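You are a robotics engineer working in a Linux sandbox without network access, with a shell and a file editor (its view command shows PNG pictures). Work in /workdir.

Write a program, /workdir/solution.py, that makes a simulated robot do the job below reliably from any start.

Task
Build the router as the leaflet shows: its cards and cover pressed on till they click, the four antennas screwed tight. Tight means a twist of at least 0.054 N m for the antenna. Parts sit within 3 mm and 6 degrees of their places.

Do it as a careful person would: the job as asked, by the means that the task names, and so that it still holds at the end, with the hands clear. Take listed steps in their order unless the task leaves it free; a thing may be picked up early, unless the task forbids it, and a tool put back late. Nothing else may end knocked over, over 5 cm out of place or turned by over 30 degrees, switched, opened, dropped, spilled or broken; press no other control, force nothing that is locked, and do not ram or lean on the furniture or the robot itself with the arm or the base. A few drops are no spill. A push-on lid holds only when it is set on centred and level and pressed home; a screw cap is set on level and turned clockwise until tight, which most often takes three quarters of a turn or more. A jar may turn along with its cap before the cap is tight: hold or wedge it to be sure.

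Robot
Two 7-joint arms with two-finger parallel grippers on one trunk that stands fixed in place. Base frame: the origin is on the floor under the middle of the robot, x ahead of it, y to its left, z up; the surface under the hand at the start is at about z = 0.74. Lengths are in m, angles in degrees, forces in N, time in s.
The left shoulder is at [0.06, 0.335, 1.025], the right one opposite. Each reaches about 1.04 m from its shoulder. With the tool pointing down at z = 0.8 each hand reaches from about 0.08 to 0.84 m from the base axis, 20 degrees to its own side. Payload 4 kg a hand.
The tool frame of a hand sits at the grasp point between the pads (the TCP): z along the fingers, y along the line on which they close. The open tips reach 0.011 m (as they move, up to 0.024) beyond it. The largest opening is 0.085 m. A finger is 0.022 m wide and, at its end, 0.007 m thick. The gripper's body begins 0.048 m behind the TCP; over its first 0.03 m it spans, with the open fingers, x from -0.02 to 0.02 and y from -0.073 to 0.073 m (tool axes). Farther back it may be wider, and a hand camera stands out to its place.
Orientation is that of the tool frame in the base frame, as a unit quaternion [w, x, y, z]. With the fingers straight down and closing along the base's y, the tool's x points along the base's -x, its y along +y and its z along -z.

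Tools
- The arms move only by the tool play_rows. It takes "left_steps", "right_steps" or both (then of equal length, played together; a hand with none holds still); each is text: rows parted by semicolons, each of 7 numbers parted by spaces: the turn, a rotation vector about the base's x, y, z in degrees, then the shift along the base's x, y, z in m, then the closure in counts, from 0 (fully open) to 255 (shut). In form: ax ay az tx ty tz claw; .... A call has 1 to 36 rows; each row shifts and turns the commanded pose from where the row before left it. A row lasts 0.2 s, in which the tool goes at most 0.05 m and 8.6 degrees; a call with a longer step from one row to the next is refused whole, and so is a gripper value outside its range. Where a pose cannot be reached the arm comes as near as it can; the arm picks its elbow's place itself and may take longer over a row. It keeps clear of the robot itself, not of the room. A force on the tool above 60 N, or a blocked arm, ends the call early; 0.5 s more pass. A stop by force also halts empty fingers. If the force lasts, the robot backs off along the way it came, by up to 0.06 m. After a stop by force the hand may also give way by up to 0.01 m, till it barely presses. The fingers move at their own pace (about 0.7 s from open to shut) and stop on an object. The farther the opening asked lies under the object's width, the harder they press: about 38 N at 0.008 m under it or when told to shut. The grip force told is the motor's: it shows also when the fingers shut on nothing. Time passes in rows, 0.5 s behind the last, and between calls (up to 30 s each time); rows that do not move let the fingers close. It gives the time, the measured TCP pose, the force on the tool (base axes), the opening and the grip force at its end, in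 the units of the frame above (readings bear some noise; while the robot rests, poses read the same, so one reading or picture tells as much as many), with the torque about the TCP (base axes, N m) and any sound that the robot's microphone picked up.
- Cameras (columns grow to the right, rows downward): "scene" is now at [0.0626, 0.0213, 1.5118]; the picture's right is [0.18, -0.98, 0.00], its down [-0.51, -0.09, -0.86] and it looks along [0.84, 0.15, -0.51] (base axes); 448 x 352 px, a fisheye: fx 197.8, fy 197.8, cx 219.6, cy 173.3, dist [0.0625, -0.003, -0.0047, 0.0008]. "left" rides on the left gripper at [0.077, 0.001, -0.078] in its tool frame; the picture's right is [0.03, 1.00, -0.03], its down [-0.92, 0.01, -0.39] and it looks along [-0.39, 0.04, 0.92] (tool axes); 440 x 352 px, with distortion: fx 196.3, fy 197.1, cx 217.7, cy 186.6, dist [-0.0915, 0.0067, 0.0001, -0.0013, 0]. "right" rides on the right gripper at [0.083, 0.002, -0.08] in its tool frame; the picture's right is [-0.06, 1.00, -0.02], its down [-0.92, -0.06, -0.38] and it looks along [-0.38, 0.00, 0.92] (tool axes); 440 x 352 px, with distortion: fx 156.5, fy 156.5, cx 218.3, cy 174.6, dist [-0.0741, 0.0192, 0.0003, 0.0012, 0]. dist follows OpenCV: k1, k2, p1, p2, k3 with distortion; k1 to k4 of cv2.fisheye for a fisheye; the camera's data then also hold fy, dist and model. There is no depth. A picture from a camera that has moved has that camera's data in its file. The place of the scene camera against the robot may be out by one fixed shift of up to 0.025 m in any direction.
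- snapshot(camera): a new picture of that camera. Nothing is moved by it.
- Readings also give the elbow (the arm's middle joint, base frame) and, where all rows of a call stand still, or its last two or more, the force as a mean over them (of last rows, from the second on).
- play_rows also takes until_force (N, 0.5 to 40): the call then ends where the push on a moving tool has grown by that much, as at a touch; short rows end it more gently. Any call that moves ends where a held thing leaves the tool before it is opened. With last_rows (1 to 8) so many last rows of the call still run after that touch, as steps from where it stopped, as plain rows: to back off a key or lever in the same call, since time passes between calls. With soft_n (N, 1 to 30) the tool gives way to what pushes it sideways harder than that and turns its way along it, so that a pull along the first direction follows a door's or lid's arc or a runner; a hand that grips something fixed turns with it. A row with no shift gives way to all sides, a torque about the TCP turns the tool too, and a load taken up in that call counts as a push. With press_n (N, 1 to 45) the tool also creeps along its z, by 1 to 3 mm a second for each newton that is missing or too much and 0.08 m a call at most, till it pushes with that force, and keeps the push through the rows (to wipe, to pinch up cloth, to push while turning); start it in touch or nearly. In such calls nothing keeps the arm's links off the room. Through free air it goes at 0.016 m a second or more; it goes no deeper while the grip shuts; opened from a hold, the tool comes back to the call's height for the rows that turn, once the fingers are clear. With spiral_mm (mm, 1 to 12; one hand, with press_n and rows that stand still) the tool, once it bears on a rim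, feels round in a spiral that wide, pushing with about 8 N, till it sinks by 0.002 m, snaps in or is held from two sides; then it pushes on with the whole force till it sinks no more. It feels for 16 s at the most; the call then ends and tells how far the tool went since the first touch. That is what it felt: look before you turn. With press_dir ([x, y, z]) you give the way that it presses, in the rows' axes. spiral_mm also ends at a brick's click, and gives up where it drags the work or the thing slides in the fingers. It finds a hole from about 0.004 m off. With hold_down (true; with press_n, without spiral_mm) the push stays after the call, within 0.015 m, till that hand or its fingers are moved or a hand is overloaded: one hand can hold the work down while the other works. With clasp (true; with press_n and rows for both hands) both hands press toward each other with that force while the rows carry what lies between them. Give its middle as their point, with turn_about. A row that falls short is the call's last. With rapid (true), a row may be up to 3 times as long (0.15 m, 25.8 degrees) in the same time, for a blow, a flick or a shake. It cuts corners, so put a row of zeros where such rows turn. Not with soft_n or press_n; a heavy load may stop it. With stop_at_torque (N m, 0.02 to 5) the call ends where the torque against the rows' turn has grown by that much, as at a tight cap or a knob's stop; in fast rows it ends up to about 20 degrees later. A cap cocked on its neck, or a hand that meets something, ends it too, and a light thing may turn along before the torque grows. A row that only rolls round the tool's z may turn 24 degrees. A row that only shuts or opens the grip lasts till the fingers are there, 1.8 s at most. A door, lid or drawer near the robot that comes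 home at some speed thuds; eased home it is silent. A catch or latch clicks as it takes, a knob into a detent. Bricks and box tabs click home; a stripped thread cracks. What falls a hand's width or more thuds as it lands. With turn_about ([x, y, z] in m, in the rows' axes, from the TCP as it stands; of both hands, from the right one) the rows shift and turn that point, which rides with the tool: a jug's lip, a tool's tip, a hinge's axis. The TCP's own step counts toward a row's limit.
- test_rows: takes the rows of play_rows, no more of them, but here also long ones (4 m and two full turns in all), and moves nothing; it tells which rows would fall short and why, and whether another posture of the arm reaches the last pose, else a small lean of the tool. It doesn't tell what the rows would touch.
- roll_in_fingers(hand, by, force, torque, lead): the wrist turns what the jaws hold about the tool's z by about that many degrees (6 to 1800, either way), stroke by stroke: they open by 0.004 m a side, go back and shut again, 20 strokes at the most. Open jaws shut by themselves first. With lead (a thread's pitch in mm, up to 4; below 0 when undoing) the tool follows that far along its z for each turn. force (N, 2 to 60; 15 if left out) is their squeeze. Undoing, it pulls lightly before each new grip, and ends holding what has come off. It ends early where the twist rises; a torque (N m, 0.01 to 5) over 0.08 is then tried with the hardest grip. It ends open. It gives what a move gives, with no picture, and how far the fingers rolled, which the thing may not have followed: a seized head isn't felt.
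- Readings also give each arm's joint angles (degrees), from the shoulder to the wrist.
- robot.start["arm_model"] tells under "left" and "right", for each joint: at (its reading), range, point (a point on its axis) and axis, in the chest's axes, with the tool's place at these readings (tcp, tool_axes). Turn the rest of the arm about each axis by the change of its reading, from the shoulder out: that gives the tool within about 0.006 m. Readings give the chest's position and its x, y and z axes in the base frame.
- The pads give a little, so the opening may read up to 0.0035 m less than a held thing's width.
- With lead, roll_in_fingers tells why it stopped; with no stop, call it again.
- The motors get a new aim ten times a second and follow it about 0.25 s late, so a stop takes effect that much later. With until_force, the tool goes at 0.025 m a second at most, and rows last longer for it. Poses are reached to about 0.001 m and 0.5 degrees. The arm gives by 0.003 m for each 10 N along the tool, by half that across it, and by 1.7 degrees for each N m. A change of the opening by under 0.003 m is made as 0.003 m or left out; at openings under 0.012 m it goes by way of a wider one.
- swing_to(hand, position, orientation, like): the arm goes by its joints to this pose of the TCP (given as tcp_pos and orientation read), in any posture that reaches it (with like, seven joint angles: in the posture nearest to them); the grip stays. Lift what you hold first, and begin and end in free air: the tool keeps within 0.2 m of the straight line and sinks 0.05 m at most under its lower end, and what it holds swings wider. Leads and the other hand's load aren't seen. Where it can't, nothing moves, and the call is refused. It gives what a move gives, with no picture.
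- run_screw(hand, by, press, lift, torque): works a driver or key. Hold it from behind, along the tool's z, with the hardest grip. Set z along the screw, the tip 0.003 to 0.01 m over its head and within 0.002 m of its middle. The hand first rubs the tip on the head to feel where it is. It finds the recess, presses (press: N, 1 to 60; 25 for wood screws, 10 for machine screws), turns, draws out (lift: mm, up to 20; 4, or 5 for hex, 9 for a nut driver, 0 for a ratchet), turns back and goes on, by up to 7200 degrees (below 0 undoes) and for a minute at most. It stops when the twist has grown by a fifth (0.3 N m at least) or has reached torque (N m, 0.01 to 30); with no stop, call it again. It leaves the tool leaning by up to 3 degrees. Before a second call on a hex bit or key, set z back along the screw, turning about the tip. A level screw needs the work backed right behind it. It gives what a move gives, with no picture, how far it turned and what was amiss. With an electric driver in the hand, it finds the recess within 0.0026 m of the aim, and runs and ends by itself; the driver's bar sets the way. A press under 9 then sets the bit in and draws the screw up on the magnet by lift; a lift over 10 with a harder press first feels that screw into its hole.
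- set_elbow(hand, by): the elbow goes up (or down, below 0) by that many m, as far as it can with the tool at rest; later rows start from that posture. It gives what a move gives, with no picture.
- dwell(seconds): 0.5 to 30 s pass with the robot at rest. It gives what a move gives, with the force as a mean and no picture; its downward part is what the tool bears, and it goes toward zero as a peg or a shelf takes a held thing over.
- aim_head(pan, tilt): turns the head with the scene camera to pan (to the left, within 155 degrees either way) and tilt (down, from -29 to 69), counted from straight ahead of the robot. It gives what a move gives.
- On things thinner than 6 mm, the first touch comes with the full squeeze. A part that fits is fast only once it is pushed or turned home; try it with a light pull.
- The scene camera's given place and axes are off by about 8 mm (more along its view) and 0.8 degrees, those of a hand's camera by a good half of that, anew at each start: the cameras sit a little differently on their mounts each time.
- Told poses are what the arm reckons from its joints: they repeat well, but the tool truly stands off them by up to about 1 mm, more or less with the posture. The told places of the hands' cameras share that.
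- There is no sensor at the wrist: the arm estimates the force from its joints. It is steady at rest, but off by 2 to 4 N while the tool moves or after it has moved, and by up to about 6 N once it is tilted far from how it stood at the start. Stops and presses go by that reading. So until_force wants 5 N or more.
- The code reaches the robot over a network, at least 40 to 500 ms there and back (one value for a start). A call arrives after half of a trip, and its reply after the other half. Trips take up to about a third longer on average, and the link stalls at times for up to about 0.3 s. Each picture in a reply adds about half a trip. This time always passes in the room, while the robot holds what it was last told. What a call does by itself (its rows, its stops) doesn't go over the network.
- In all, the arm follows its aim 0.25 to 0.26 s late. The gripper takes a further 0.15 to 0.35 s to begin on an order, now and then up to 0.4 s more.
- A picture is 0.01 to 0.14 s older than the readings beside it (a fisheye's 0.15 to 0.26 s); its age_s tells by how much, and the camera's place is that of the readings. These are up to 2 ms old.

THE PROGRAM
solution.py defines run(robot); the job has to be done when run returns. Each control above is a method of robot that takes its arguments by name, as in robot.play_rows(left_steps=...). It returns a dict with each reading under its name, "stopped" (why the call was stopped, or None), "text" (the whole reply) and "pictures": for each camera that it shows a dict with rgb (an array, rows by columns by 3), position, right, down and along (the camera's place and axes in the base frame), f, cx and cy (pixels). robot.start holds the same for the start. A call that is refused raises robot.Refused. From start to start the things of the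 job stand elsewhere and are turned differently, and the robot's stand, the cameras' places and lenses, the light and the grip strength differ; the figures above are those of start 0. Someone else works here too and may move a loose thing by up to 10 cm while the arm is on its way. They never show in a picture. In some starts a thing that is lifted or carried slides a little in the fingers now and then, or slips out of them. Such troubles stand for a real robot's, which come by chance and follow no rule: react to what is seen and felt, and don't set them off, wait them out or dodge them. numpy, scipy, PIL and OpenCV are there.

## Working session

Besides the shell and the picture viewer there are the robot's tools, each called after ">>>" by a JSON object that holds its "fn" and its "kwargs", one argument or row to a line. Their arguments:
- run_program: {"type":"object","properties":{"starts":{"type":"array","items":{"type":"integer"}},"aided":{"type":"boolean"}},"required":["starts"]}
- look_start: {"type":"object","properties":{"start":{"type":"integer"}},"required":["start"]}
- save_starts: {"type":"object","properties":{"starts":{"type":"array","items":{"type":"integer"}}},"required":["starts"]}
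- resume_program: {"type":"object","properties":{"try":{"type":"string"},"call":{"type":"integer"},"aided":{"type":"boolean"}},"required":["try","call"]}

Start 0 reads:
time_s: 0.0
left_tcp_pos: [0.4371, 0.1429, 1.0791]
left_orientation: [0.0, 0.0, 1.0, 0.0]
left_ft_force: [0.0, 0.0, 0.0]
left_moment: [0.0, 0.0, 0.0]
left_gripper_width: 0.0851
left_grip_force: 0.0
left_joint angles: [-0.8, 19.0, -38.6, 81.7, 11.8, 83.3, 142.4]
left_elbow: [0.193, 0.3391, 1.424]
right_tcp_pos: [0.5582, -0.303, 0.9911]
right_orientation: [0.001, 0.001, 1.0, 0.0]
right_ft_force: [0.0, 0.0, 0.0]
right_moment: [0.0, 0.0, 0.0]
right_gripper_width: 0.0851
right_grip_force: 0.2
right_joint angles: [-29.1, 41.5, -61.9, 77.9, 36.3, 81.4, 148.3]
right_elbow: [0.296, -0.4711, 1.3441]
chest position: [0.0, 0.0001, 1.025]
chest axes: [[1.0, 0.0, 0.0], [0.0, 1.0, 0.0], [0.0, 0.0, 1.0]]
head pan, tilt: [10.2, 30.9]
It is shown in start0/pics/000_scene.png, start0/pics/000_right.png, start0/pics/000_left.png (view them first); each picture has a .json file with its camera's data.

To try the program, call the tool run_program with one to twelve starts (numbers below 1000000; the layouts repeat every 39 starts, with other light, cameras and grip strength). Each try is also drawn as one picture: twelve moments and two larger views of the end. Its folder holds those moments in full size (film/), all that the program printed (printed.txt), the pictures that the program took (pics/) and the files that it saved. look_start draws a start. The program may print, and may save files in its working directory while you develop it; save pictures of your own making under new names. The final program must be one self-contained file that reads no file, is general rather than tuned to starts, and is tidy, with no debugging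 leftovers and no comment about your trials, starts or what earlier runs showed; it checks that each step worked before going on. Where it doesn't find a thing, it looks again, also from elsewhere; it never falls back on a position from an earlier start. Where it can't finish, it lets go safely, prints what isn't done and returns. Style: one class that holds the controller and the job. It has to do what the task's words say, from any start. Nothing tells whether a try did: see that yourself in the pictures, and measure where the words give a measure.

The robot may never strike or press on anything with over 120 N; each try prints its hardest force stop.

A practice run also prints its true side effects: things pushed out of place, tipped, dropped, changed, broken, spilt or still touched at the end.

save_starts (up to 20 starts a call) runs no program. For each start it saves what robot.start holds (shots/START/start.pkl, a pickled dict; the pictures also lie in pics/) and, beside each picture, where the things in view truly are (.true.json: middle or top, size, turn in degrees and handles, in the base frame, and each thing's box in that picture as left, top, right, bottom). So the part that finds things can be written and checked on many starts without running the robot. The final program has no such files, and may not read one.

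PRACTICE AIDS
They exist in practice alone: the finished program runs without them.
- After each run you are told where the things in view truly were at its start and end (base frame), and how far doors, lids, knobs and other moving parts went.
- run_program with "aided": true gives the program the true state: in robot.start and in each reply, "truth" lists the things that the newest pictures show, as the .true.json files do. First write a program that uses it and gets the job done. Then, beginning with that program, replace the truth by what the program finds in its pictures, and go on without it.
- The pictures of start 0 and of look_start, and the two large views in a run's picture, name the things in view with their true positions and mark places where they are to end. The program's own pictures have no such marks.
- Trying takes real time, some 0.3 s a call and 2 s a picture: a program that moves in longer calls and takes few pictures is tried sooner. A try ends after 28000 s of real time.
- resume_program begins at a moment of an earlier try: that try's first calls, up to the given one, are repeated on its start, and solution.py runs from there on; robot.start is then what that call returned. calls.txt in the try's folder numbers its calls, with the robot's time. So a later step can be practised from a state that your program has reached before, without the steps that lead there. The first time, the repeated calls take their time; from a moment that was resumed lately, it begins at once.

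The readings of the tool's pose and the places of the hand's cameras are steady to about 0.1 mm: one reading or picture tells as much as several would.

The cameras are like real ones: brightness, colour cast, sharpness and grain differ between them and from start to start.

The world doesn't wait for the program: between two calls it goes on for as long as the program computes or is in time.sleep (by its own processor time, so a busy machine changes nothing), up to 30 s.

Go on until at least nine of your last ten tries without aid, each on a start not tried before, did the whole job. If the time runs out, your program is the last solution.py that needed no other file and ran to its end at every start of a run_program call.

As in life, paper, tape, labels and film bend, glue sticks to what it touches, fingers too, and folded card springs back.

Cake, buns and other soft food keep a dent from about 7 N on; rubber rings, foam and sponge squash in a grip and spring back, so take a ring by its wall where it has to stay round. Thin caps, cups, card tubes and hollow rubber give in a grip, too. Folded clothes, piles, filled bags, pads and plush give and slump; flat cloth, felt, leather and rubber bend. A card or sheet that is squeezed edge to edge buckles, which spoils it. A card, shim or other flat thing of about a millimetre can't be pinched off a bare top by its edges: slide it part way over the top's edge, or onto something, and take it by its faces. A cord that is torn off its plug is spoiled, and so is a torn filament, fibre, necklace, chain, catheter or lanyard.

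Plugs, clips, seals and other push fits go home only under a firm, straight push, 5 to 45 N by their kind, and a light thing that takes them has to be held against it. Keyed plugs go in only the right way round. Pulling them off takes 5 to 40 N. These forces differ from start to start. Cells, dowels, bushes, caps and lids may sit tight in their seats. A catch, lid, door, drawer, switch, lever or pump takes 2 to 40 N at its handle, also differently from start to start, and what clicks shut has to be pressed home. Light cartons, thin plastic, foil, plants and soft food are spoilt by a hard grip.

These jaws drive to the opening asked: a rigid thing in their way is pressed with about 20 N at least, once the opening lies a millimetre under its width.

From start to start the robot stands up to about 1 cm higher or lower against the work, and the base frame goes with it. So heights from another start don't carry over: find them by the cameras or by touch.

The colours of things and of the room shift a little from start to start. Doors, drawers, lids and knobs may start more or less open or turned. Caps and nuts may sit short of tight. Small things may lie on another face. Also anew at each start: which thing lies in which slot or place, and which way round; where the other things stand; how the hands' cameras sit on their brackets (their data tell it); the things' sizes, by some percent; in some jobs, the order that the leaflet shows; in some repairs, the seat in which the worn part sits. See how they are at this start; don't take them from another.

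```bash
cd /workdir && ls -laR . | head -50 && cat start0/pics/*.json; nproc; free -g; python3 -c "import cv2, scipy, numpy; print(cv2.__version__, scipy.__version__, numpy.__version__)"; python3 --version; pip list 2>/dev/null
```

```text
.:
total 16
drwxr-xr-x  4 agent agent 4096 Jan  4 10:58 .
drwxr-xr-x 22 root  root  4096 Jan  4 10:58 ..
drwxr-xr-x  2 agent agent 4096 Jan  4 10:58 pics
drwxr-xr-x  3 agent agent 4096 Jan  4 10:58 start0

./pics:
total 8
drwxr-xr-x 2 agent agent 4096 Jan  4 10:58 .
drwxr-xr-x 4 agent agent 4096 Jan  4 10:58 ..

./start0:
total 12
drwxr-xr-x 3 agent agent 4096 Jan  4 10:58 .
drwxr-xr-x 4 agent agent 4096 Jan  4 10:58 ..
drwxr-xr-x 2 agent agent 4096 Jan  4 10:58 pics

./start0/pics:
total 708
drwxr-xr-x 2 agent agent   4096 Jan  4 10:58 .
drwxr-xr-x 3 agent agent   4096 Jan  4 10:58 ..
-rw-r--r-- 1 agent agent    276 Jan  1  1970 000_left.json
-rw-r--r-- 1 agent agent 227967 Jan  1  1970 000_left.png
-rw-r--r-- 1 agent agent    277 Jan  1  1970 000_right.json
-rw-r--r-- 1 agent agent 217085 Jan  1  1970 000_right.png
-rw-r--r-- 1 agent agent    274 Jan  1  1970 000_scene.json
-rw-r--r-- 1 agent agent 254345 Jan  1  1970 000_scene.png
{"position": [0.3603, 0.1444, 1.1578], "right": [-0.025, 0.9993, 0.0281], "down": [0.9207, 0.0121, 0.3902], "along": [0.3895, 0.0356, -0.9203], "f": 196.3, "cx": 217.7, "cy": 186.6, "fy": 197.1, "dist": [-0.0915, 0.0067, 0.0001, -0.0013, 0], "model": "radial", "age_s": 0.026}{"position": [0.4747, -0.3007, 1.0701], "right": [0.0613, 0.998, 0.0192], "down": [0.9218, -0.0639, 0.3824], "along": [0.3829, -0.0058, -0.9238], "f": 156.5, "cx": 218.3, "cy": 174.6, "fy": 156.5, "dist": [-0.0741, 0.0192, 0.0003, 0.0012, 0], "model": "radial", "age_s": 0.039}{"position": [0.0626, 0.0213, 1.5118], "right": [0.1764, -0.9843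, 0.0], "down": [-0.5062, -0.0907, -0.8577], "along": [0.8442, 0.1513, -0.5142], "f": 197.8, "cx": 219.6, "cy": 173.3, "fy": 197.8, "dist": [0.0625, -0.003, -0.0047, 0.0008], "model": "fisheye", "age_s": 0.254}2
               total        used        free      shared  buff/cache   available
Mem:               3           0           3           0           0           3
Swap:              0           0           0
4.12.0 1.16.1 2.3.5
Python 3.13.15
```

View /workdir/start0/pics/000_scene.png

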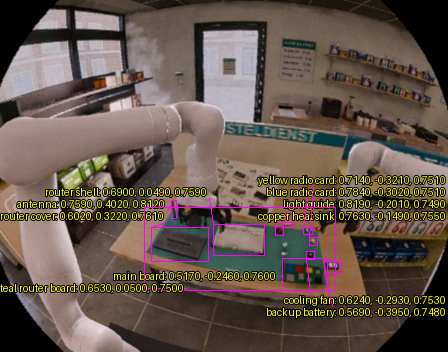

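View /workdir/start0/pics/000_right.png

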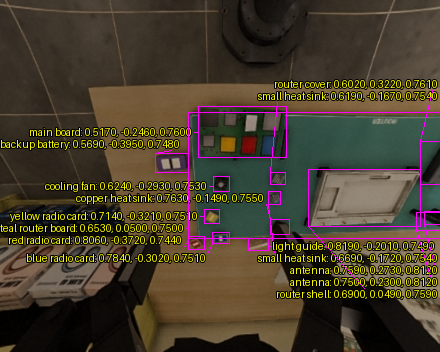

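View /workdir/start0/pics/000_left.png

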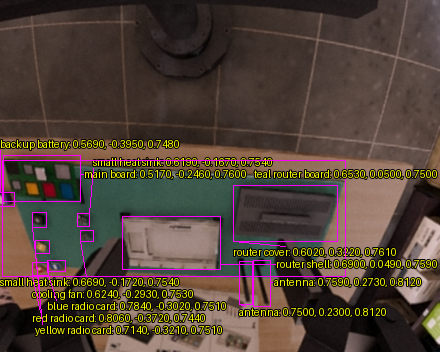

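>>> {"fn": "save_starts", "kwargs": {
  "starts": [0,1,2,3,4,5,6,7,8,9,10,11,12,13,14,15,16,17,18,19]
}}

```text
shots/0: start.pkl, pics/000_scene.true.json, pics/000_right.true.json, pics/000_left.true.json
shots/1: start.pkl, pics/000_scene.true.json, pics/000_right.true.json, pics/000_left.true.json
shots/2: start.pkl, pics/000_scene.true.json, pics/000_right.true.json, pics/000_left.true.json
shots/3: start.pkl, pics/000_scene.true.json, pics/000_right.true.json, pics/000_left.true.json
shots/4: start.pkl, pics/000_scene.true.json, pics/000_right.true.json, pics/000_left.true.json
shots/5: start.pkl, pics/000_scene.true.json, pics/000_right.true.json, pics/000_left.true.json
shots/6: start.pkl, pics/000_scene.true.json, pics/000_right.true.json, pics/000_left.true.json
shots/7: start.pkl, pics/000_scene.true.json, pics/000_right.true.json, pics/000_left.true.json
shots/8: start.pkl, pics/000_scene.true.json, pics/000_right.true.json, pics/000_left.true.json
shots/9: start.pkl, pics/000_scene.true.json, pics/000_right.true.json, pics/000_left.true.json
shots/10: start.pkl, pics/000_scene.true.json, pics/000_right.true.json, pics/000_left.true.json
shots/11: start.pkl, pics/000_scene.true.json, pics/000_right.true.json, pics/000_left.true.json
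shots/12: start.pkl, pics/000_scene.true.json, pics/000_right.true.json, pics/000_left.true.json
shots/13: start.pkl, pics/000_scene.true.json, pics/000_right.true.json, pics/000_left.true.json
shots/14: start.pkl, pics/000_scene.true.json, pics/000_right.true.json, pics/000_left.true.json
shots/15: start.pkl, pics/000_scene.true.json, pics/000_right.true.json, pics/000_left.true.json
shots/16: start.pkl, pics/000_scene.true.json, pics/000_right.true.json, pics/000_left.true.json
shots/17: start.pkl, pics/000_scene.true.json, pics/000_right.true.json, pics/000_left.true.json
shots/18: start.pkl, pics/000_scene.true.json, pics/000_right.true.json, pics/000_left.true.json
shots/19: start.pkl, pics/000_scene.true.json, pics/000_right.true.json, pics/000_left.true.json
```

>>> {"fn": "look_start", "kwargs": {
  "start": 0
}}

```text
time_s: 0.0
left_tcp_pos: [0.4371, 0.1429, 1.0791]
left_orientation: [0.0, 0.0, 1.0, 0.0]
left_ft_force: [0.0, 0.0, 0.0]
left_moment: [0.0, 0.0, 0.0]
left_gripper_width: 0.0851
left_grip_force: 0.0
left_joint angles: [-0.8, 19.0, -38.6, 81.7, 11.8, 83.3, 142.4]
left_elbow: [0.193, 0.3391, 1.424]
right_tcp_pos: [0.5582, -0.303, 0.9911]
right_orientation: [0.001, 0.001, 1.0, 0.0]
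right_ft_force: [0.0, 0.0, 0.0]
right_moment: [0.0, 0.0, 0.0]
right_gripper_width: 0.0851
right_grip_force: 0.2
right_joint angles: [-29.1, 41.5, -61.9, 77.9, 36.3, 81.4, 148.3]
right_elbow: [0.296, -0.4711, 1.3441]
chest position: [0.0, 0.0001, 1.025]
chest axes: [[1.0, 0.0, 0.0], [0.0, 1.0, 0.0], [0.0, 0.0, 1.0]]
head pan, tilt: [10.2, 30.9]
pictures: runs/002_start0/pics/000_scene.png, runs/002_start0/pics/000_right.png, runs/002_start0/pics/000_left.png
```

```bash
cd /workdir && ls -R shots/0 runs; cat shots/0/pics/000_scene.true.json; echo; cat shots/0/pics/000_right.true.json; echo;  cat shots/0/pics/000_left.true.json; python3 -c "
import pickle
d=pickle.load(open('shots/0/start.pkl','rb'))
for k,v in d.items():
    if k=='pictures':
        for c,p in v.items(): print(c,{a:(b if a!='rgb' else b.shape) for a,b in p.items()})
    else: print(k,v)
"
```

```text
runs:
002_start0

runs/002_start0:
pics

runs/002_start0/pics:
000_left.json
000_left.png
000_right.json
000_right.png
000_scene.json
000_scene.png

shots/0:
pics
start.pkl

shots/0/pics:
000_left.json
000_left.png
000_left.true.json
000_right.json
000_right.png
000_right.true.json
000_scene.json
000_scene.png
000_scene.true.json
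{"time_s": 0.0, "things": [{"name": "main board", "centre": [0.517, -0.246, 0.76], "size": [0.168, 0.094, 0.015], "yaw": -96.0, "tilt": 4, "foot_top_z": [0.747, 0.774], "box": [282, 258, 327, 290]}, {"name": "copper heat sink", "centre": [0.763, -0.149, 0.755], "size": [0.033, 0.033, 0.017], "yaw": 64.0, "tilt": 0, "foot_top_z": [0.747, 0.764], "box": [275, 226, 283, 235]}, {"name": "small heat sink", "centre": [0.669, -0.172, 0.754], "size": [0.02, 0.02, 0.014], "yaw": -71.0, "tilt": 0, "foot_top_z": [0.747, 0.761]}, {"name": "small heat sink", "centre": [0.619, -0.167, 0.754], "size": [0.02, 0.02, 0.014], "yaw": -113.0, "tilt": 0, "foot_top_z": [0.747, 0.761]}, {"name": "cooling fan", "centre": [0.624, -0.293, 0.753], "size": [0.028, 0.028, 0.011], "yaw": 164.0, "tilt": 0, "foot_top_z": [0.747, 0.758], "box": [306, 251, 314, 259]}, {"name": "backup battery", "centre": [0.569, -0.395, 0.748], "size": [0.034, 0.063, 0.018], "yaw": -179.0, "tilt": 0, "foot_top_z": [0.74, 0.757], "box": [324, 260, 341, 272]}, {"name": "light guide", "centre": [0.819, -0.201, 0.749], "size": [0.052, 0.008, 0.019], "yaw": -74.0, "tilt": 0, "foot_top_z": [0.74, 0.758], "box": [283, 222, 293, 227]}, {"name": "blue radio card", "centre": [0.784, -0.302, 0.751], "size": [0.028, 0.039, 0.008], "yaw": 2.0, "tilt": 0, "foot_top_z": [0.747, 0.755], "box": [303, 227, 312, 234]}, {"name": "red radio card", "centre": [0.806, -0.372, 0.744], "size": [0.028, 0.033, 0.008], "yaw": -63.0, "tilt": 0, "foot_top_z": [0.74, 0.748]}, {"name": "yellow radio card", "centre": [0.714, -0.321, 0.751], "size": [0.028, 0.028, 0.008], "yaw": 145.0, "tilt": 0, "foot_top_z": [0.747, 0.755], "box": [309, 237, 317, 245]}, {"name": "router cover", "centre": [0.602, 0.322, 0.761], "size": [0.231, 0.126, 0.029], "yaw": -95.0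, "tilt": 0, "foot_top_z": [0.747, 0.776], "box": [151, 227, 208, 261]}, {"name": "antenna", "centre": [0.759, 0.402, 0.812], "size": [0.012, 0.012, 0.13], "yaw": -69.0, "tilt": 0, "foot_top_z": [0.747, 0.877], "box": [171, 200, 176, 218]}, {"name": "antenna", "centre": [0.759, 0.273, 0.812], "size": [0.012, 0.012, 0.13], "yaw": -144.0, "tilt": 0, "foot_top_z": [0.747, 0.877]}, {"name": "antenna", "centre": [0.75, 0.23, 0.812], "size": [0.012, 0.012, 0.13], "yaw": -93.0, "tilt": 0, "foot_top_z": [0.747, 0.877]}, {"name": "teal router board", "centre": [0.653, 0.05, 0.75], "size": [0.815, 0.315, 0.02], "yaw": -93.0, "tilt": 0, "foot_top_z": [0.74, 0.76], "box": [144, 207, 335, 290]}, {"name": "router shell", "centre": [0.69, 0.049, 0.759], "size": [0.231, 0.148, 0.024], "yaw": -93.0, "tilt": 0, "foot_top_z": [0.747, 0.771], "box": [213, 224, 264, 255]}]}
{"time_s": 0.0, "things": [{"name": "main board", "centre": [0.517, -0.246, 0.76], "size": [0.168, 0.094, 0.015], "yaw": -96.0, "tilt": 4, "foot_top_z": [0.747, 0.774], "box": [198, 106, 286, 157]}, {"name": "copper heat sink", "centre": [0.763, -0.149, 0.755], "size": [0.033, 0.033, 0.017], "yaw": 64.0, "tilt": 0, "foot_top_z": [0.747, 0.764], "box": [270, 219, 289, 234]}, {"name": "small heat sink", "centre": [0.669, -0.172, 0.754], "size": [0.02, 0.02, 0.014], "yaw": -71.0, "tilt": 0, "foot_top_z": [0.747, 0.761], "box": [268, 191, 280, 204]}, {"name": "small heat sink", "centre": [0.619, -0.167, 0.754], "size": [0.02, 0.02, 0.014], "yaw": -113.0, "tilt": 0, "foot_top_z": [0.747, 0.761], "box": [270, 172, 285, 184]}, {"name": "cooling fan", "centre": [0.624, -0.293, 0.753], "size": [0.028, 0.028, 0.011], "yaw": 164.0, "tilt": 0, "foot_top_z": [0.747, 0.758], "box": [213, 176, 229, 191]}, {"name": "backup battery", "centre":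 [0.569, -0.395, 0.748], "size": [0.034, 0.063, 0.018], "yaw": -179.0, "tilt": 0, "foot_top_z": [0.74, 0.757], "box": [155, 153, 188, 172]}, {"name": "light guide", "centre": [0.819, -0.201, 0.749], "size": [0.052, 0.008, 0.019], "yaw": -74.0, "tilt": 0, "foot_top_z": [0.74, 0.758], "box": [248, 238, 268, 250]}, {"name": "blue radio card", "centre": [0.784, -0.302, 0.751], "size": [0.028, 0.039, 0.008], "yaw": 2.0, "tilt": 0, "foot_top_z": [0.747, 0.755], "box": [212, 232, 229, 243]}, {"name": "red radio card", "centre": [0.806, -0.372, 0.744], "size": [0.028, 0.033, 0.008], "yaw": -63.0, "tilt": 0, "foot_top_z": [0.74, 0.748], "box": [188, 236, 204, 249]}, {"name": "yellow radio card", "centre": [0.714, -0.321, 0.751], "size": [0.028, 0.028, 0.008], "yaw": 145.0, "tilt": 0, "foot_top_z": [0.747, 0.755], "box": [204, 209, 219, 223]}, {"name": "router cover", "centre": [0.602, 0.322, 0.761], "size": [0.231, 0.126, 0.029], "yaw": -95.0, "tilt": 0, "foot_top_z": [0.747, 0.776], "box": [420, 141, 445, 184]}, {"name": "antenna", "centre": [0.759, 0.402, 0.812], "size": [0.012, 0.012, 0.13], "yaw": -69.0, "tilt": 0, "foot_top_z": [0.747, 0.877]}, {"name": "antenna", "centre": [0.759, 0.273, 0.812], "size": [0.012, 0.012, 0.13], "yaw": -144.0, "tilt": 0, "foot_top_z": [0.747, 0.877], "box": [424, 211, 445, 224]}, {"name": "antenna", "centre": [0.75, 0.23, 0.812], "size": [0.012, 0.012, 0.13], "yaw": -93.0, "tilt": 0, "foot_top_z": [0.747, 0.877], "box": [416, 212, 445, 230]}, {"name": "teal router board", "centre": [0.653, 0.05, 0.75], "size": [0.815, 0.315, 0.02], "yaw": -93.0, "tilt": 0, "foot_top_z": [0.74, 0.76], "box": [188, 112, 445, 238]}, {"name": "router shell", "centre": [0.69, 0.049, 0.759], "size": [0.231, 0.148, 0.024], "yaw": -93.0, "tilt": 0, "foot_top_z": [0.747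, 0.771], "box": [308, 169, 420, 226]}]}
{"time_s": 0.0, "things": [{"name": "main board", "centre": [0.517, -0.246, 0.76], "size": [0.168, 0.094, 0.015], "yaw": -96.0, "tilt": 4, "foot_top_z": [0.747, 0.774], "box": [3, 155, 80, 201]}, {"name": "copper heat sink", "centre": [0.763, -0.149, 0.755], "size": [0.033, 0.033, 0.017], "yaw": 64.0, "tilt": 0, "foot_top_z": [0.747, 0.764]}, {"name": "small heat sink", "centre": [0.669, -0.172, 0.754], "size": [0.02, 0.02, 0.014], "yaw": -71.0, "tilt": 0, "foot_top_z": [0.747, 0.761], "box": [80, 230, 93, 241]}, {"name": "small heat sink", "centre": [0.619, -0.167, 0.754], "size": [0.02, 0.02, 0.014], "yaw": -113.0, "tilt": 0, "foot_top_z": [0.747, 0.761], "box": [77, 213, 89, 226]}, {"name": "cooling fan", "centre": [0.624, -0.293, 0.753], "size": [0.028, 0.028, 0.011], "yaw": 164.0, "tilt": 0, "foot_top_z": [0.747, 0.758], "box": [32, 212, 46, 227]}, {"name": "backup battery", "centre": [0.569, -0.395, 0.748], "size": [0.034, 0.063, 0.018], "yaw": -179.0, "tilt": 0, "foot_top_z": [0.74, 0.757], "box": [-14, 192, 14, 206]}, {"name": "light guide", "centre": [0.819, -0.201, 0.749], "size": [0.052, 0.008, 0.019], "yaw": -74.0, "tilt": 0, "foot_top_z": [0.74, 0.758]}, {"name": "blue radio card", "centre": [0.784, -0.302, 0.751], "size": [0.028, 0.039, 0.008], "yaw": 2.0, "tilt": 0, "foot_top_z": [0.747, 0.755], "box": [47, 260, 65, 271]}, {"name": "red radio card", "centre": [0.806, -0.372, 0.744], "size": [0.028, 0.033, 0.008], "yaw": -63.0, "tilt": 0, "foot_top_z": [0.74, 0.748], "box": [32, 262, 48, 275]}, {"name": "yellow radio card", "centre": [0.714, -0.321, 0.751], "size": [0.028, 0.028, 0.008], "yaw": 145.0, "tilt": 0, "foot_top_z": [0.747, 0.755], "box": [35, 240, 49, 253]}, {"name": "router cover", "centre": [0.602, 0.322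, 0.761], "size": [0.231, 0.126, 0.029], "yaw": -95.0, "tilt": 0, "foot_top_z": [0.747, 0.776], "box": [233, 185, 337, 241]}, {"name": "antenna", "centre": [0.759, 0.402, 0.812], "size": [0.012, 0.012, 0.13], "yaw": -69.0, "tilt": 0, "foot_top_z": [0.747, 0.877]}, {"name": "antenna", "centre": [0.759, 0.273, 0.812], "size": [0.012, 0.012, 0.13], "yaw": -144.0, "tilt": 0, "foot_top_z": [0.747, 0.877], "box": [253, 260, 270, 306]}, {"name": "antenna", "centre": [0.75, 0.23, 0.812], "size": [0.012, 0.012, 0.13], "yaw": -93.0, "tilt": 0, "foot_top_z": [0.747, 0.877], "box": [239, 261, 252, 304]}, {"name": "teal router board", "centre": [0.653, 0.05, 0.75], "size": [0.815, 0.315, 0.02], "yaw": -93.0, "tilt": 0, "foot_top_z": [0.74, 0.76], "box": [2, 160, 345, 276]}, {"name": "router shell", "centre": [0.69, 0.049, 0.759], "size": [0.231, 0.148, 0.024], "yaw": -93.0, "tilt": 0, "foot_top_z": [0.747, 0.771], "box": [122, 216, 220, 269]}]}stopped None
text time_s: 0.0
left_tcp_pos: [0.4371, 0.1429, 1.0791]
left_orientation: [0.0, 0.0, 1.0, 0.0]
left_ft_force: [0.0, 0.0, 0.0]
left_moment: [0.0, 0.0, 0.0]
left_gripper_width: 0.0851
left_grip_force: 0.0
left_joint angles: [-0.8, 19.0, -38.6, 81.7, 11.8, 83.3, 142.4]
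left_elbow: [0.193, 0.3391, 1.424]
right_tcp_pos: [0.5582, -0.303, 0.9911]
right_orientation: [0.001, 0.001, 1.0, 0.0]
right_ft_force: [0.0, 0.0, 0.0]
right_moment: [0.0, 0.0, 0.0]
right_gripper_width: 0.0851
right_grip_force: 0.2
right_joint angles: [-29.1, 41.5, -61.9, 77.9, 36.3, 81.4, 148.3]
right_elbow: [0.296, -0.4711, 1.3441]
chest position: [0.0, 0.0001, 1.025]
chest axes: [[1.0, 0.0, 0.0], [0.0, 1.0, 0.0], [0.0, 0.0, 1.0]]
head pan, tilt: [10.2, 30.9]
time_s 0.0
left_tcp_pos [0.4371, 0.1429, 1.0791]
left_orientation [0.0, 0.0, 1.0, 0.0]
left_ft_force [0.0, 0.0, 0.0]
left_moment [0.0, 0.0, 0.0]
left_gripper_width 0.0851
left_grip_force 0.0
left_joint angles [-0.8, 19.0, -38.6, 81.7, 11.8, 83.3, 142.4]
left_elbow [0.193, 0.3391, 1.424]
right_tcp_pos [0.5582, -0.303, 0.9911]
right_orientation [0.001, 0.001, 1.0, 0.0]
right_ft_force [0.0, 0.0, 0.0]
right_moment [0.0, 0.0, 0.0]
right_gripper_width 0.0851
right_grip_force 0.2
right_joint angles [-29.1, 41.5, -61.9, 77.9, 36.3, 81.4, 148.3]
right_elbow [0.296, -0.4711, 1.3441]
chest position [0.0, 0.0001, 1.025]
chest axes [[1.0, 0.0, 0.0], [0.0, 1.0, 0.0], [0.0, 0.0, 1.0]]
head pan, tilt [10.2, 30.9]
scene {'position': array([0.0626, 0.0213, 1.5118]), 'right': array([ 0.1764, -0.9843,  0.    ]), 'down': array([-0.5062, -0.0907, -0.8577]), 'along': array([ 0.8442,  0.1513, -0.5142]), 'f': 197.8, 'cx': 219.6, 'cy': 173.3, 'fy': 197.8, 'dist': array([ 0.0625, -0.003 , -0.0047,  0.0008]), 'model': 'fisheye', 'age_s': 0.254, 'rgb': (352, 448, 3)}
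right {'position': array([ 0.4747, -0.3007,  1.0701]), 'right': array([0.0613, 0.998 , 0.0192]), 'down': array([ 0.9218, -0.0639,  0.3824]), 'along': array([ 0.3829, -0.0058, -0.9238]), 'f': 156.5, 'cx': 218.3, 'cy': 174.6, 'fy': 156.5, 'dist': array([-0.0741,  0.0192,  0.0003,  0.0012,  0.    ]), 'model': 'radial', 'age_s': 0.039, 'rgb': (352, 440, 3)}
left {'position': array([0.3603, 0.1444, 1.1578]), 'right': array([-0.025 ,  0.9993,  0.0281]), 'down': array([0.9207, 0.0121, 0.3902]), 'along': array([ 0.3895,  0.0356, -0.9203]), 'f': 196.3, 'cx': 217.7, 'cy': 186.6, 'fy': 197.1, 'dist': array([-0.0915,  0.0067,  0.0001, -0.0013,  0.    ]), 'model': 'radial', 'age_s': 0.026, 'rgb': (352, 440, 3)}
arm_model {'left': {'at': [-0.81, 19.05, -38.59, 81.7, 11.83, 83.31, 142.4], 'range': [[-175.0, 175.0], [-126.0, 126.0], [-175.0, 175.0], [2.0, 145.0], [-175.0, 175.0], [-117.0, 117.0], [-175.0, 175.0]], 'point': [[0.06, 0.33, -0.1284], [0.0599, 0.3354, 0.0], [0.1285, 0.3427, 0.1989], [0.1935, 0.3386, 0.399], [0.3538, 0.2073, 0.3762], [0.437, 0.1429, 0.3639], [0.437, 0.1427, 0.1964]], 'axis': [[0.0, 0.0, -1.0], [-0.0141, 0.9999, 0.0], [0.3263, 0.0046, 0.9452], [0.5785, 0.7899, -0.2036], [0.7869, -0.6062, -0.1159], [0.6103, 0.7922, 0.0], [0.0005, -0.0004, -1.0]], 'slides': [False, False, False, False, False, False, False], 'tcp': [0.4371, 0.1427, 0.0544], 'tool_axes': [[-1.0, 0.0001, -0.0005], [0.0001, 1.0, -0.0004], [0.0005, -0.0004, -1.0]]}, 'right': {'at': [-29.05, 41.53, -61.91, 77.89, 36.28, 81.42, 148.27], 'range': [[-175.0, 175.0], [-126.0, 126.0], [-175.0, 175.0], [2.0, 145.0], [-175.0, 175.0], [-117.0, 117.0], [-175.0, 175.0]], 'point': [[0.06, -0.33, -0.1284], [0.0574, -0.3347, 0.0], [0.1762, -0.408, 0.1575], [0.296, -0.4711, 0.3187], [0.4692, -0.3582, 0.2915], [0.5582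, -0.303, 0.2758], [0.5583, -0.3028, 0.1084]], 'axis': [[0.0, 0.0, 1.0], [0.4856, 0.8742, 0.0], [-0.5796, 0.322, -0.7486], [-0.3487, 0.7323, 0.585], [-0.8417, -0.5192, 0.1482], [-0.5251, 0.8511, -0.0003], [-0.001, -0.0003, 1.0]], 'slides': [False, False, False, False, False, False, False], 'tcp': [0.5585, -0.3028, -0.0337], 'tool_axes': [[-1.0, 0.001, -0.001], [0.001, 1.0, 0.0003], [0.001, 0.0003, -1.0]]}}
```

```bash
cd /workdir && mkdir -p v && cat > mont.py <<'E'
import pickle,sys,cv2,numpy as np
def load(s): return pickle.load(open(f'shots/{s}/start.pkl','rb'))
rows=[]
for s in map(int,sys.argv[2:]):
    d=load(s)
    rows.append(np.hstack([cv2.resize(d['pictures'][c]['rgb'],(660,528),interpolation=cv2.INTER_CUBIC) for c in ['scene','right','left']]))
cv2.imwrite(sys.argv[1],np.vstack(rows)[:,:,::-1])
E
python3 mont.py v/a.png 0 1 2; python3 mont.py v/b.png 3 4 5
python3 - <<'E'
import json,pickle
for s in range(20):
    d=pickle.load(open(f'/workdir/shots/{s}/start.pkl','rb'))
    seen={}
    for c in ['scene','left','right']:
        for t in json.load(open(f'/workdir/shots/{s}/pics/000_{c}.true.json'))['things']:
            seen[(t['name'],tuple(t['centre']))]=t
    print('==',s,d['left_tcp_pos'],d['right_tcp_pos'],d['head pan, tilt'],[(p['f'],p['rgb'].shape,p.get('model')) for p in d['pictures'].values()])
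    if s<8:
      for k in sorted(seen):
        t=seen[k]; print('  ',t['name'],t['centre'],t['size'],t['yaw'],t['tilt'],t['foot_top_z'],{a:b for a,b in t.items() if a not in ['name','centre','size','yaw','tilt','foot_top_z','box']})
E
```

```text
== 0 [0.4371, 0.1429, 1.0791] [0.5582, -0.303, 0.9911] [10.2, 30.9] [(197.8, (352, 448, 3), 'fisheye'), (156.5, (352, 440, 3), 'radial'), (196.3, (352, 440, 3), 'radial')]
   antenna [0.75, 0.23, 0.812] [0.012, 0.012, 0.13] -93.0 0 [0.747, 0.877] {}
   antenna [0.759, 0.273, 0.812] [0.012, 0.012, 0.13] -144.0 0 [0.747, 0.877] {}
   antenna [0.759, 0.402, 0.812] [0.012, 0.012, 0.13] -69.0 0 [0.747, 0.877] {}
   backup battery [0.569, -0.395, 0.748] [0.034, 0.063, 0.018] -179.0 0 [0.74, 0.757] {}
   blue radio card [0.784, -0.302, 0.751] [0.028, 0.039, 0.008] 2.0 0 [0.747, 0.755] {}
   cooling fan [0.624, -0.293, 0.753] [0.028, 0.028, 0.011] 164.0 0 [0.747, 0.758] {}
   copper heat sink [0.763, -0.149, 0.755] [0.033, 0.033, 0.017] 64.0 0 [0.747, 0.764] {}
   light guide [0.819, -0.201, 0.749] [0.052, 0.008, 0.019] -74.0 0 [0.74, 0.758] {}
   main board [0.517, -0.246, 0.76] [0.168, 0.094, 0.015] -96.0 4 [0.747, 0.774] {}
   red radio card [0.806, -0.372, 0.744] [0.028, 0.033, 0.008] -63.0 0 [0.74, 0.748] {}
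   router cover [0.602, 0.322, 0.761] [0.231, 0.126, 0.029] -95.0 0 [0.747, 0.776] {}
   router shell [0.69, 0.049, 0.759] [0.231, 0.148, 0.024] -93.0 0 [0.747, 0.771] {}
   small heat sink [0.619, -0.167, 0.754] [0.02, 0.02, 0.014] -113.0 0 [0.747, 0.761] {}
   small heat sink [0.669, -0.172, 0.754] [0.02, 0.02, 0.014] -71.0 0 [0.747, 0.761] {}
   teal router board [0.653, 0.05, 0.75] [0.815, 0.315, 0.02] -93.0 0 [0.74, 0.76] {}
   yellow radio card [0.714, -0.321, 0.751] [0.028, 0.028, 0.008] 145.0 0 [0.747, 0.755] {}
== 1 [0.5396, 0.063, 1.1011] [0.474, -0.2668, 0.9992] [-6.7, 68.8] [(216.4, (352, 448, 3), 'fisheye'), (173.7, (352, 440, 3), 'radial'), (144.1, (352, 440, 3), 'radial')]
   antenna [0.626, 0.356, 0.825] [0.013, 0.013, 0.139] -47.0 0 [0.756, 0.895] {}
   antenna [0.635, 0.414, 0.825] [0.013, 0.013, 0.139] -68.0 0 [0.756, 0.895] {}
   antenna [0.636, 0.289, 0.825] [0.013, 0.013, 0.139] 46.0 0 [0.756, 0.895] {}
   antenna [0.656, 0.243, 0.825] [0.013, 0.013, 0.139] -88.0 0 [0.756, 0.895] {}
   backup battery [0.63, -0.315, 0.766] [0.037, 0.067, 0.019] -132.0 0 [0.756, 0.775] {}
   blue radio card [0.553, -0.166, 0.761] [0.03, 0.042, 0.009] -131.0 0 [0.756, 0.765] {}
   cooling fan [0.729, -0.296, 0.762] [0.03, 0.03, 0.012] -4.0 0 [0.756, 0.768] {}
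   copper heat sink [0.632, -0.158, 0.765] [0.036, 0.036, 0.018] 168.0 0 [0.756, 0.774] {}
   light guide [0.711, -0.206, 0.766] [0.055, 0.009, 0.02] 56.0 0 [0.756, 0.776] {}
   main board [0.42, -0.16, 0.767] [0.179, 0.101, 0.016] -91.0 12 [0.748, 0.786] {}
   red radio card [0.422, -0.321, 0.761] [0.03, 0.036, 0.009] 125.0 0 [0.756, 0.765] {}
   router cover [0.49, 0.328, 0.772] [0.247, 0.135, 0.031] -90.0 0 [0.756, 0.787] {}
   router shell [0.608, 0.044, 0.769] [0.247, 0.158, 0.026] -88.0 0 [0.756, 0.782] {}
   small heat sink [0.484, -0.334, 0.764] [0.022, 0.022, 0.015] 128.0 0 [0.756, 0.771] {}
   small heat sink [0.546, -0.275, 0.764] [0.022, 0.022, 0.015] 12.0 0 [0.756, 0.771] {}
   yellow radio card [0.575, -0.338, 0.761] [0.03, 0.03, 0.009] -99.0 0 [0.756, 0.765] {}
== 2 [0.3752, 0.0199, 1.014] [0.4859, -0.4945, 1.0147] [-23.2, 63.6] [(210.2, (352, 448, 3), 'fisheye'), (142.1, (352, 440, 3), 'radial'), (161.6, (352, 440, 3), 'radial')]
   antenna [0.67, 0.321, 0.812] [0.013, 0.013, 0.135] -21.0 0 [0.744, 0.879] {}
   antenna [0.674, 0.26, 0.812] [0.013, 0.013, 0.135] -137.0 0 [0.744, 0.879] {}
   antenna [0.681, 0.174, 0.812] [0.013, 0.013, 0.135] 114.0 0 [0.744, 0.879] {}
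   antenna [0.693, 0.14, 0.812] [0.013, 0.013, 0.135] -92.0 0 [0.744, 0.879] {}
   backup battery [0.647, -0.462, 0.753] [0.036, 0.066, 0.018] -120.0 0 [0.744, 0.762] {}
   blue radio card [0.507, -0.487, 0.745] [0.029, 0.041, 0.009] 167.0 12 [0.736, 0.754] {}
   cooling fan [0.586, -0.439, 0.75] [0.029, 0.029, 0.012] -28.0 0 [0.744, 0.756] {}
   copper heat sink [0.694, -0.248, 0.753] [0.035, 0.035, 0.017] 54.0 0 [0.744, 0.761] {}
   light guide [0.761, -0.28, 0.746] [0.054, 0.009, 0.019] 94.0 0 [0.736, 0.756] {}
   main board [0.511, -0.354, 0.759] [0.175, 0.099, 0.015] -92.0 0 [0.751, 0.766] {}
   red radio card [0.591, -0.212, 0.748] [0.029, 0.035, 0.009] 162.0 0 [0.744, 0.753] {}
   router cover [0.537, 0.234, 0.759] [0.241, 0.131, 0.03] -94.0 0 [0.744, 0.774] {}
   small heat sink [0.445, -0.218, 0.751] [0.021, 0.021, 0.014] -103.0 0 [0.744, 0.759] {}
   small heat sink [0.736, -0.433, 0.751] [0.021, 0.021, 0.014] 91.0 0 [0.744, 0.759] {}
   teal router board [0.594, -0.049, 0.747] [0.85, 0.328, 0.021] -92.0 0 [0.736, 0.758] {}
   yellow radio card [0.744, -0.486, 0.746] [0.029, 0.029, 0.009] -140.0 25 [0.736, 0.756] {}
== 3 [0.3741, 0.038, 1.0189] [0.509, -0.3661, 0.9973] [-12.2, 45.1] [(214.5, (352, 448, 3), 'fisheye'), (159.6, (352, 440, 3), 'radial'), (133.4, (352, 440, 3), 'radial')]
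   antenna [0.623, 0.299, 0.817] [0.013, 0.013, 0.135] 62.0 0 [0.749, 0.884] {}
   antenna [0.643, 0.275, 0.817] [0.013, 0.013, 0.135] -163.0 0 [0.749, 0.884] {}
   antenna [0.652, 0.187, 0.817] [0.013, 0.013, 0.135] -88.0 0 [0.749, 0.884] {}
   antenna [0.667, 0.355, 0.817] [0.013, 0.013, 0.135] 176.0 0 [0.749, 0.884] {}
   backup battery [0.752, -0.353, 0.757] [0.036, 0.066, 0.018] 17.0 17 [0.74, 0.773] {}
   blue radio card [0.587, -0.283, 0.754] [0.029, 0.041, 0.009] -60.0 0 [0.749, 0.758] {}
   cooling fan [0.594, -0.365, 0.755] [0.029, 0.029, 0.012] 145.0 0 [0.749, 0.761] {}
   copper heat sink [0.625, -0.321, 0.758] [0.035, 0.035, 0.017] -165.0 0 [0.749, 0.767] {}
   light guide [0.736, -0.298, 0.759] [0.054, 0.009, 0.019] 70.0 0 [0.749, 0.769] {}
   main board [0.43, -0.366, 0.76] [0.175, 0.098, 0.015] 92.0 12 [0.742, 0.778] {}
   red radio card [0.41, -0.131, 0.754] [0.029, 0.035, 0.009] -52.0 0 [0.749, 0.758] {}
   router cover [0.49, 0.269, 0.764] [0.241, 0.131, 0.03] -90.0 0 [0.749, 0.779] {}
   small heat sink [0.55, -0.418, 0.757] [0.021, 0.021, 0.014] -171.0 0 [0.749, 0.764] {}
   small heat sink [0.724, -0.426, 0.757] [0.021, 0.021, 0.014] -61.0 0 [0.749, 0.764] {}
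   teal router board [0.568, -0.008, 0.752] [0.849, 0.328, 0.021] -88.0 0 [0.742, 0.763] {}
   yellow radio card [0.393, -0.071, 0.75] [0.029, 0.029, 0.009] 15.0 16 [0.741, 0.759] {}
== 4 [0.448, 0.1047, 1.0712] [0.5321, -0.3319, 1.0006] [-6.4, 53.4] [(208.7, (352, 448, 3), 'fisheye'), (149.9, (352, 440, 3), 'radial'), (150.3, (352, 440, 3), 'radial')]
   antenna [0.612, 0.413, 0.813] [0.012, 0.012, 0.134] -165.0 0 [0.746, 0.88] {}
   antenna [0.621, 0.31, 0.813] [0.012, 0.012, 0.134] -127.0 0 [0.746, 0.88] {}
   antenna [0.63, 0.383, 0.813] [0.012, 0.012, 0.134] -78.0 0 [0.746, 0.88] {}
   antenna [0.649, 0.238, 0.813] [0.012, 0.012, 0.134] -86.0 0 [0.746, 0.88] {}
   backup battery [0.748, -0.364, 0.755] [0.035, 0.065, 0.018] 90.0 0 [0.746, 0.764] {}
   blue radio card [0.623, -0.232, 0.75] [0.029, 0.04, 0.009] -109.0 0 [0.746, 0.754] {}
   cooling fan [0.619, -0.347, 0.751] [0.029, 0.029, 0.011] -102.0 0 [0.746, 0.757] {}
   copper heat sink [0.64, -0.293, 0.754] [0.034, 0.034, 0.017] -68.0 0 [0.746, 0.763] {}
   light guide [0.695, -0.224, 0.755] [0.054, 0.009, 0.019] 109.0 0 [0.746, 0.765] {}
   main board [0.49, -0.289, 0.76] [0.173, 0.098, 0.015] -86.0 5 [0.746, 0.775] {}
   red radio card [0.409, -0.126, 0.747] [0.029, 0.034, 0.009] 122.0 13 [0.738, 0.756] {}
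   router cover [0.485, 0.313, 0.76] [0.239, 0.13, 0.03] -88.0 0 [0.746, 0.775] {}
   small heat sink [0.731, -0.25, 0.753] [0.021, 0.021, 0.014] -111.0 0 [0.746, 0.76] {}
   small heat sink [0.732, -0.181, 0.753] [0.021, 0.021, 0.014] 113.0 0 [0.746, 0.76] {}
   teal router board [0.574, 0.042, 0.749] [0.842, 0.325, 0.021] -86.0 0 [0.738, 0.759] {}
   yellow radio card [0.614, -0.403, 0.742] [0.029, 0.029, 0.009] -18.0 0 [0.738, 0.747] {}
== 5 [0.451, 0.0901, 1.0275] [0.5584, -0.3335, 1.0056] [-18.7, 50.6] [(218.1, (352, 448, 3), 'fisheye'), (157.7, (352, 440, 3), 'radial'), (188.6, (352, 440, 3), 'radial')]
   antenna [0.563, 0.439, 0.822] [0.012, 0.012, 0.131] -54.0 0 [0.757, 0.888] {}
   antenna [0.569, 0.29, 0.822] [0.012, 0.012, 0.131] -103.0 0 [0.757, 0.888] {}
   antenna [0.579, 0.399, 0.822] [0.012, 0.012, 0.131] -26.0 0 [0.757, 0.888] {}
   antenna [0.593, 0.254, 0.822] [0.012, 0.012, 0.131] -84.0 0 [0.757, 0.888] {}
   backup battery [0.697, -0.304, 0.766] [0.035, 0.064, 0.018] 86.0 0 [0.757, 0.775] {}
   blue radio card [0.607, -0.186, 0.761] [0.028, 0.039, 0.008] 66.0 0 [0.757, 0.765] {}
   cooling fan [0.638, -0.258, 0.762] [0.028, 0.028, 0.011] 21.0 0 [0.757, 0.768] {}
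   copper heat sink [0.61, -0.104, 0.765] [0.034, 0.034, 0.017] -53.0 0 [0.757, 0.774] {}
   light guide [0.677, -0.169, 0.766] [0.052, 0.008, 0.019] 81.0 0 [0.757, 0.775] {}
   main board [0.416, -0.317, 0.768] [0.169, 0.095, 0.015] 87.0 4 [0.754, 0.782] {}
   red radio card [0.701, -0.199, 0.761] [0.028, 0.034, 0.008] 88.0 0 [0.757, 0.765] {}
   router cover [0.43, 0.322, 0.771] [0.234, 0.127, 0.029] -86.0 0 [0.757, 0.786] {}
   small heat sink [0.501, -0.342, 0.764] [0.021, 0.021, 0.014] -146.0 0 [0.757, 0.771] {}
   small heat sink [0.679, -0.119, 0.764] [0.021, 0.021, 0.014] 79.0 0 [0.757, 0.771] {}
   teal router board [0.524, 0.059, 0.76] [0.824, 0.318, 0.021] -84.0 0 [0.749, 0.77] {}
   yellow radio card [0.55, -0.316, 0.761] [0.028, 0.028, 0.008] 160.0 0 [0.757, 0.765] {}
== 6 [0.4534, 0.0766, 1.0764] [0.4606, -0.3498, 1.0864] [10.7, 41.4] [(213.9, (352, 448, 3), 'fisheye'), (168.1, (352, 440, 3), 'radial'), (157.1, (352, 440, 3), 'radial')]
   antenna [0.612, 0.363, 0.814] [0.012, 0.012, 0.13] 123.0 0 [0.749, 0.88] {}
   antenna [0.624, 0.309, 0.814] [0.012, 0.012, 0.13] 167.0 0 [0.749, 0.88] {}
   antenna [0.638, 0.255, 0.814] [0.012, 0.012, 0.13] -114.0 0 [0.749, 0.88] {}
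   antenna [0.648, 0.177, 0.814] [0.012, 0.012, 0.13] -85.0 0 [0.749, 0.88] {}
   backup battery [0.791, -0.42, 0.751] [0.034, 0.063, 0.018] 146.0 0 [0.742, 0.76] {}
   blue radio card [0.579, -0.253, 0.754] [0.028, 0.039, 0.008] 29.0 0 [0.749, 0.758] {}
   cooling fan [0.661, -0.358, 0.755] [0.028, 0.028, 0.011] -65.0 0 [0.749, 0.761] {}
   copper heat sink [0.665, -0.241, 0.758] [0.033, 0.033, 0.017] 82.0 0 [0.749, 0.766] {}
   light guide [0.74, -0.249, 0.759] [0.052, 0.008, 0.019] 156.0 0 [0.749, 0.768] {}
   main board [0.463, -0.302, 0.761] [0.168, 0.095, 0.015] 93.0 12 [0.743, 0.78] {}
   red radio card [0.401, -0.038, 0.75] [0.028, 0.033, 0.008] 39.0 14 [0.742, 0.758] {}
   router cover [0.488, 0.248, 0.764] [0.232, 0.126, 0.029] -87.0 0 [0.749, 0.778] {}
   small heat sink [0.523, -0.425, 0.756] [0.02, 0.02, 0.014] -176.0 0 [0.749, 0.763] {}
   small heat sink [0.69, -0.399, 0.756] [0.02, 0.02, 0.014] 82.0 0 [0.749, 0.763] {}
   teal router board [0.577, -0.015, 0.752] [0.818, 0.316, 0.02] -85.0 0 [0.742, 0.762] {}
   yellow radio card [0.621, -0.394, 0.754] [0.028, 0.028, 0.008] -51.0 0 [0.749, 0.758] {}
== 7 [0.5423, 0.0315, 1.0758] [0.4586, -0.4266, 1.0263] [-25.3, 59.6] [(217.4, (352, 448, 3), 'fisheye'), (137.7, (352, 440, 3), 'radial'), (162.6, (352, 440, 3), 'radial')]
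   antenna [0.635, 0.29, 0.804] [0.012, 0.012, 0.13] -31.0 0 [0.739, 0.869] {}
   antenna [0.639, 0.262, 0.804] [0.012, 0.012, 0.13] -15.0 0 [0.739, 0.869] {}
   antenna [0.64, 0.185, 0.804] [0.012, 0.012, 0.13] -172.0 0 [0.739, 0.869] {}
   antenna [0.656, 0.135, 0.804] [0.012, 0.012, 0.13] -88.0 0 [0.739, 0.869] {}
   backup battery [0.68, -0.441, 0.748] [0.034, 0.063, 0.018] 93.0 0 [0.739, 0.757] {}
   blue radio card [0.566, -0.289, 0.743] [0.028, 0.039, 0.008] -80.0 0 [0.739, 0.747] {}
   cooling fan [0.61, -0.34, 0.745] [0.028, 0.028, 0.011] 157.0 0 [0.739, 0.75] {}
   copper heat sink [0.68, -0.293, 0.747] [0.033, 0.033, 0.017] -57.0 0 [0.739, 0.756] {}
   light guide [0.638, -0.219, 0.748] [0.052, 0.008, 0.019] -63.0 0 [0.739, 0.758] {}
   main board [0.486, -0.33, 0.753] [0.168, 0.095, 0.015] 92.0 0 [0.745, 0.76] {}
   red radio card [0.565, -0.233, 0.743] [0.028, 0.033, 0.008] 172.0 0 [0.739, 0.747] {}
   router cover [0.5, 0.214, 0.753] [0.232, 0.126, 0.029] -90.0 0 [0.739, 0.768] {}
   router shell [0.612, -0.051, 0.751] [0.232, 0.149, 0.024] -88.0 0 [0.739, 0.763] {}
   small heat sink [0.745, -0.469, 0.742] [0.02, 0.02, 0.014] -153.0 25 [0.731, 0.752] {}
   small heat sink [0.764, -0.373, 0.738] [0.02, 0.02, 0.014] 149.0 0 [0.731, 0.745] {}
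   yellow radio card [0.592, -0.433, 0.743] [0.028, 0.028, 0.008] 175.0 0 [0.739, 0.747] {}
== 8 [0.3741, 0.0382, 1.037] [0.4842, -0.3984, 1.0284] [-13.7, 53.0] [(211.7, (352, 448, 3), 'fisheye'), (155.3, (352, 440, 3), 'radial'), (180.5, (352, 440, 3), 'radial')]
== 9 [0.4442, 0.1189, 1.0858] [0.4578, -0.2932, 1.031] [22.3, 40.8] [(210.6, (352, 448, 3), 'fisheye'), (215.5, (352, 440, 3), 'radial'), (131.2, (352, 440, 3), 'radial')]
== 10 [0.5366, 0.0847, 1.0115] [0.4549, -0.2972, 1.071] [7.3, 45.6] [(211.2, (352, 448, 3), 'fisheye'), (165.4, (352, 440, 3), 'radial'), (212.5, (352, 440, 3), 'radial')]
== 11 [0.4457, 0.1131, 1.0457] [0.534, -0.2554, 0.9994] [11.1, 59.0] [(203.0, (352, 448, 3), 'fisheye'), (136.3, (352, 440, 3), 'radial'), (153.8, (352, 440, 3), 'radial')]
== 12 [0.4526, 0.0824, 1.0563] [0.4883, -0.3057, 1.0367] [-3.3, 38.2] [(219.8, (352, 448, 3), 'fisheye'), (150.9, (352, 440, 3), 'radial'), (240.7, (352, 440, 3), 'radial')]
== 13 [0.5419, 0.0315, 1.0707] [0.4176, -0.4054, 1.0697] [15.9, 43.8] [(228.5, (352, 448, 3), 'fisheye'), (170.6, (352, 440, 3), 'radial'), (193.7, (352, 440, 3), 'radial')]
== 14 [0.5, 0.2126, 0.9966] [0.488, -0.3097, 1.0148] [-14.5, 42.8] [(223.4, (352, 448, 3), 'fisheye'), (172.3, (352, 440, 3), 'radial'), (184.2, (352, 440, 3), 'radial')]
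== 15 [0.4874, 0.2411, 1.0068] [0.4329, -0.1545, 1.0797] [14.9, 46.6] [(217.3, (352, 448, 3), 'fisheye'), (153.5, (352, 440, 3), 'radial'), (203.0, (352, 440, 3), 'radial')]
== 16 [0.5265, 0.1335, 1.005] [0.5309, -0.3137, 1.0189] [24.7, 68.8] [(219.6, (352, 448, 3), 'fisheye'), (161.0, (352, 440, 3), 'radial'), (177.4, (352, 440, 3), 'radial')]
== 17 [0.3759, 0.016, 0.9873] [0.5412, -0.5227, 0.9927] [-18.1, 63.4] [(213.7, (352, 448, 3), 'fisheye'), (144.1, (352, 440, 3), 'radial'), (163.3, (352, 440, 3), 'radial')]
== 18 [0.3756, 0.0185, 1.009] [0.5021, -0.3477, 1.08] [8.7, 56.3] [(212.1, (352, 448, 3), 'fisheye'), (198.1, (352, 440, 3), 'radial'), (149.7, (352, 440, 3), 'radial')]
== 19 [0.4475, 0.1075, 1.0887] [0.5032, -0.3325, 1.0041] [29.8, 68.8] [(231.3, (352, 448, 3), 'fisheye'), (140.8, (352, 440, 3), 'radial'), (153.0, (352, 440, 3), 'radial')]
```

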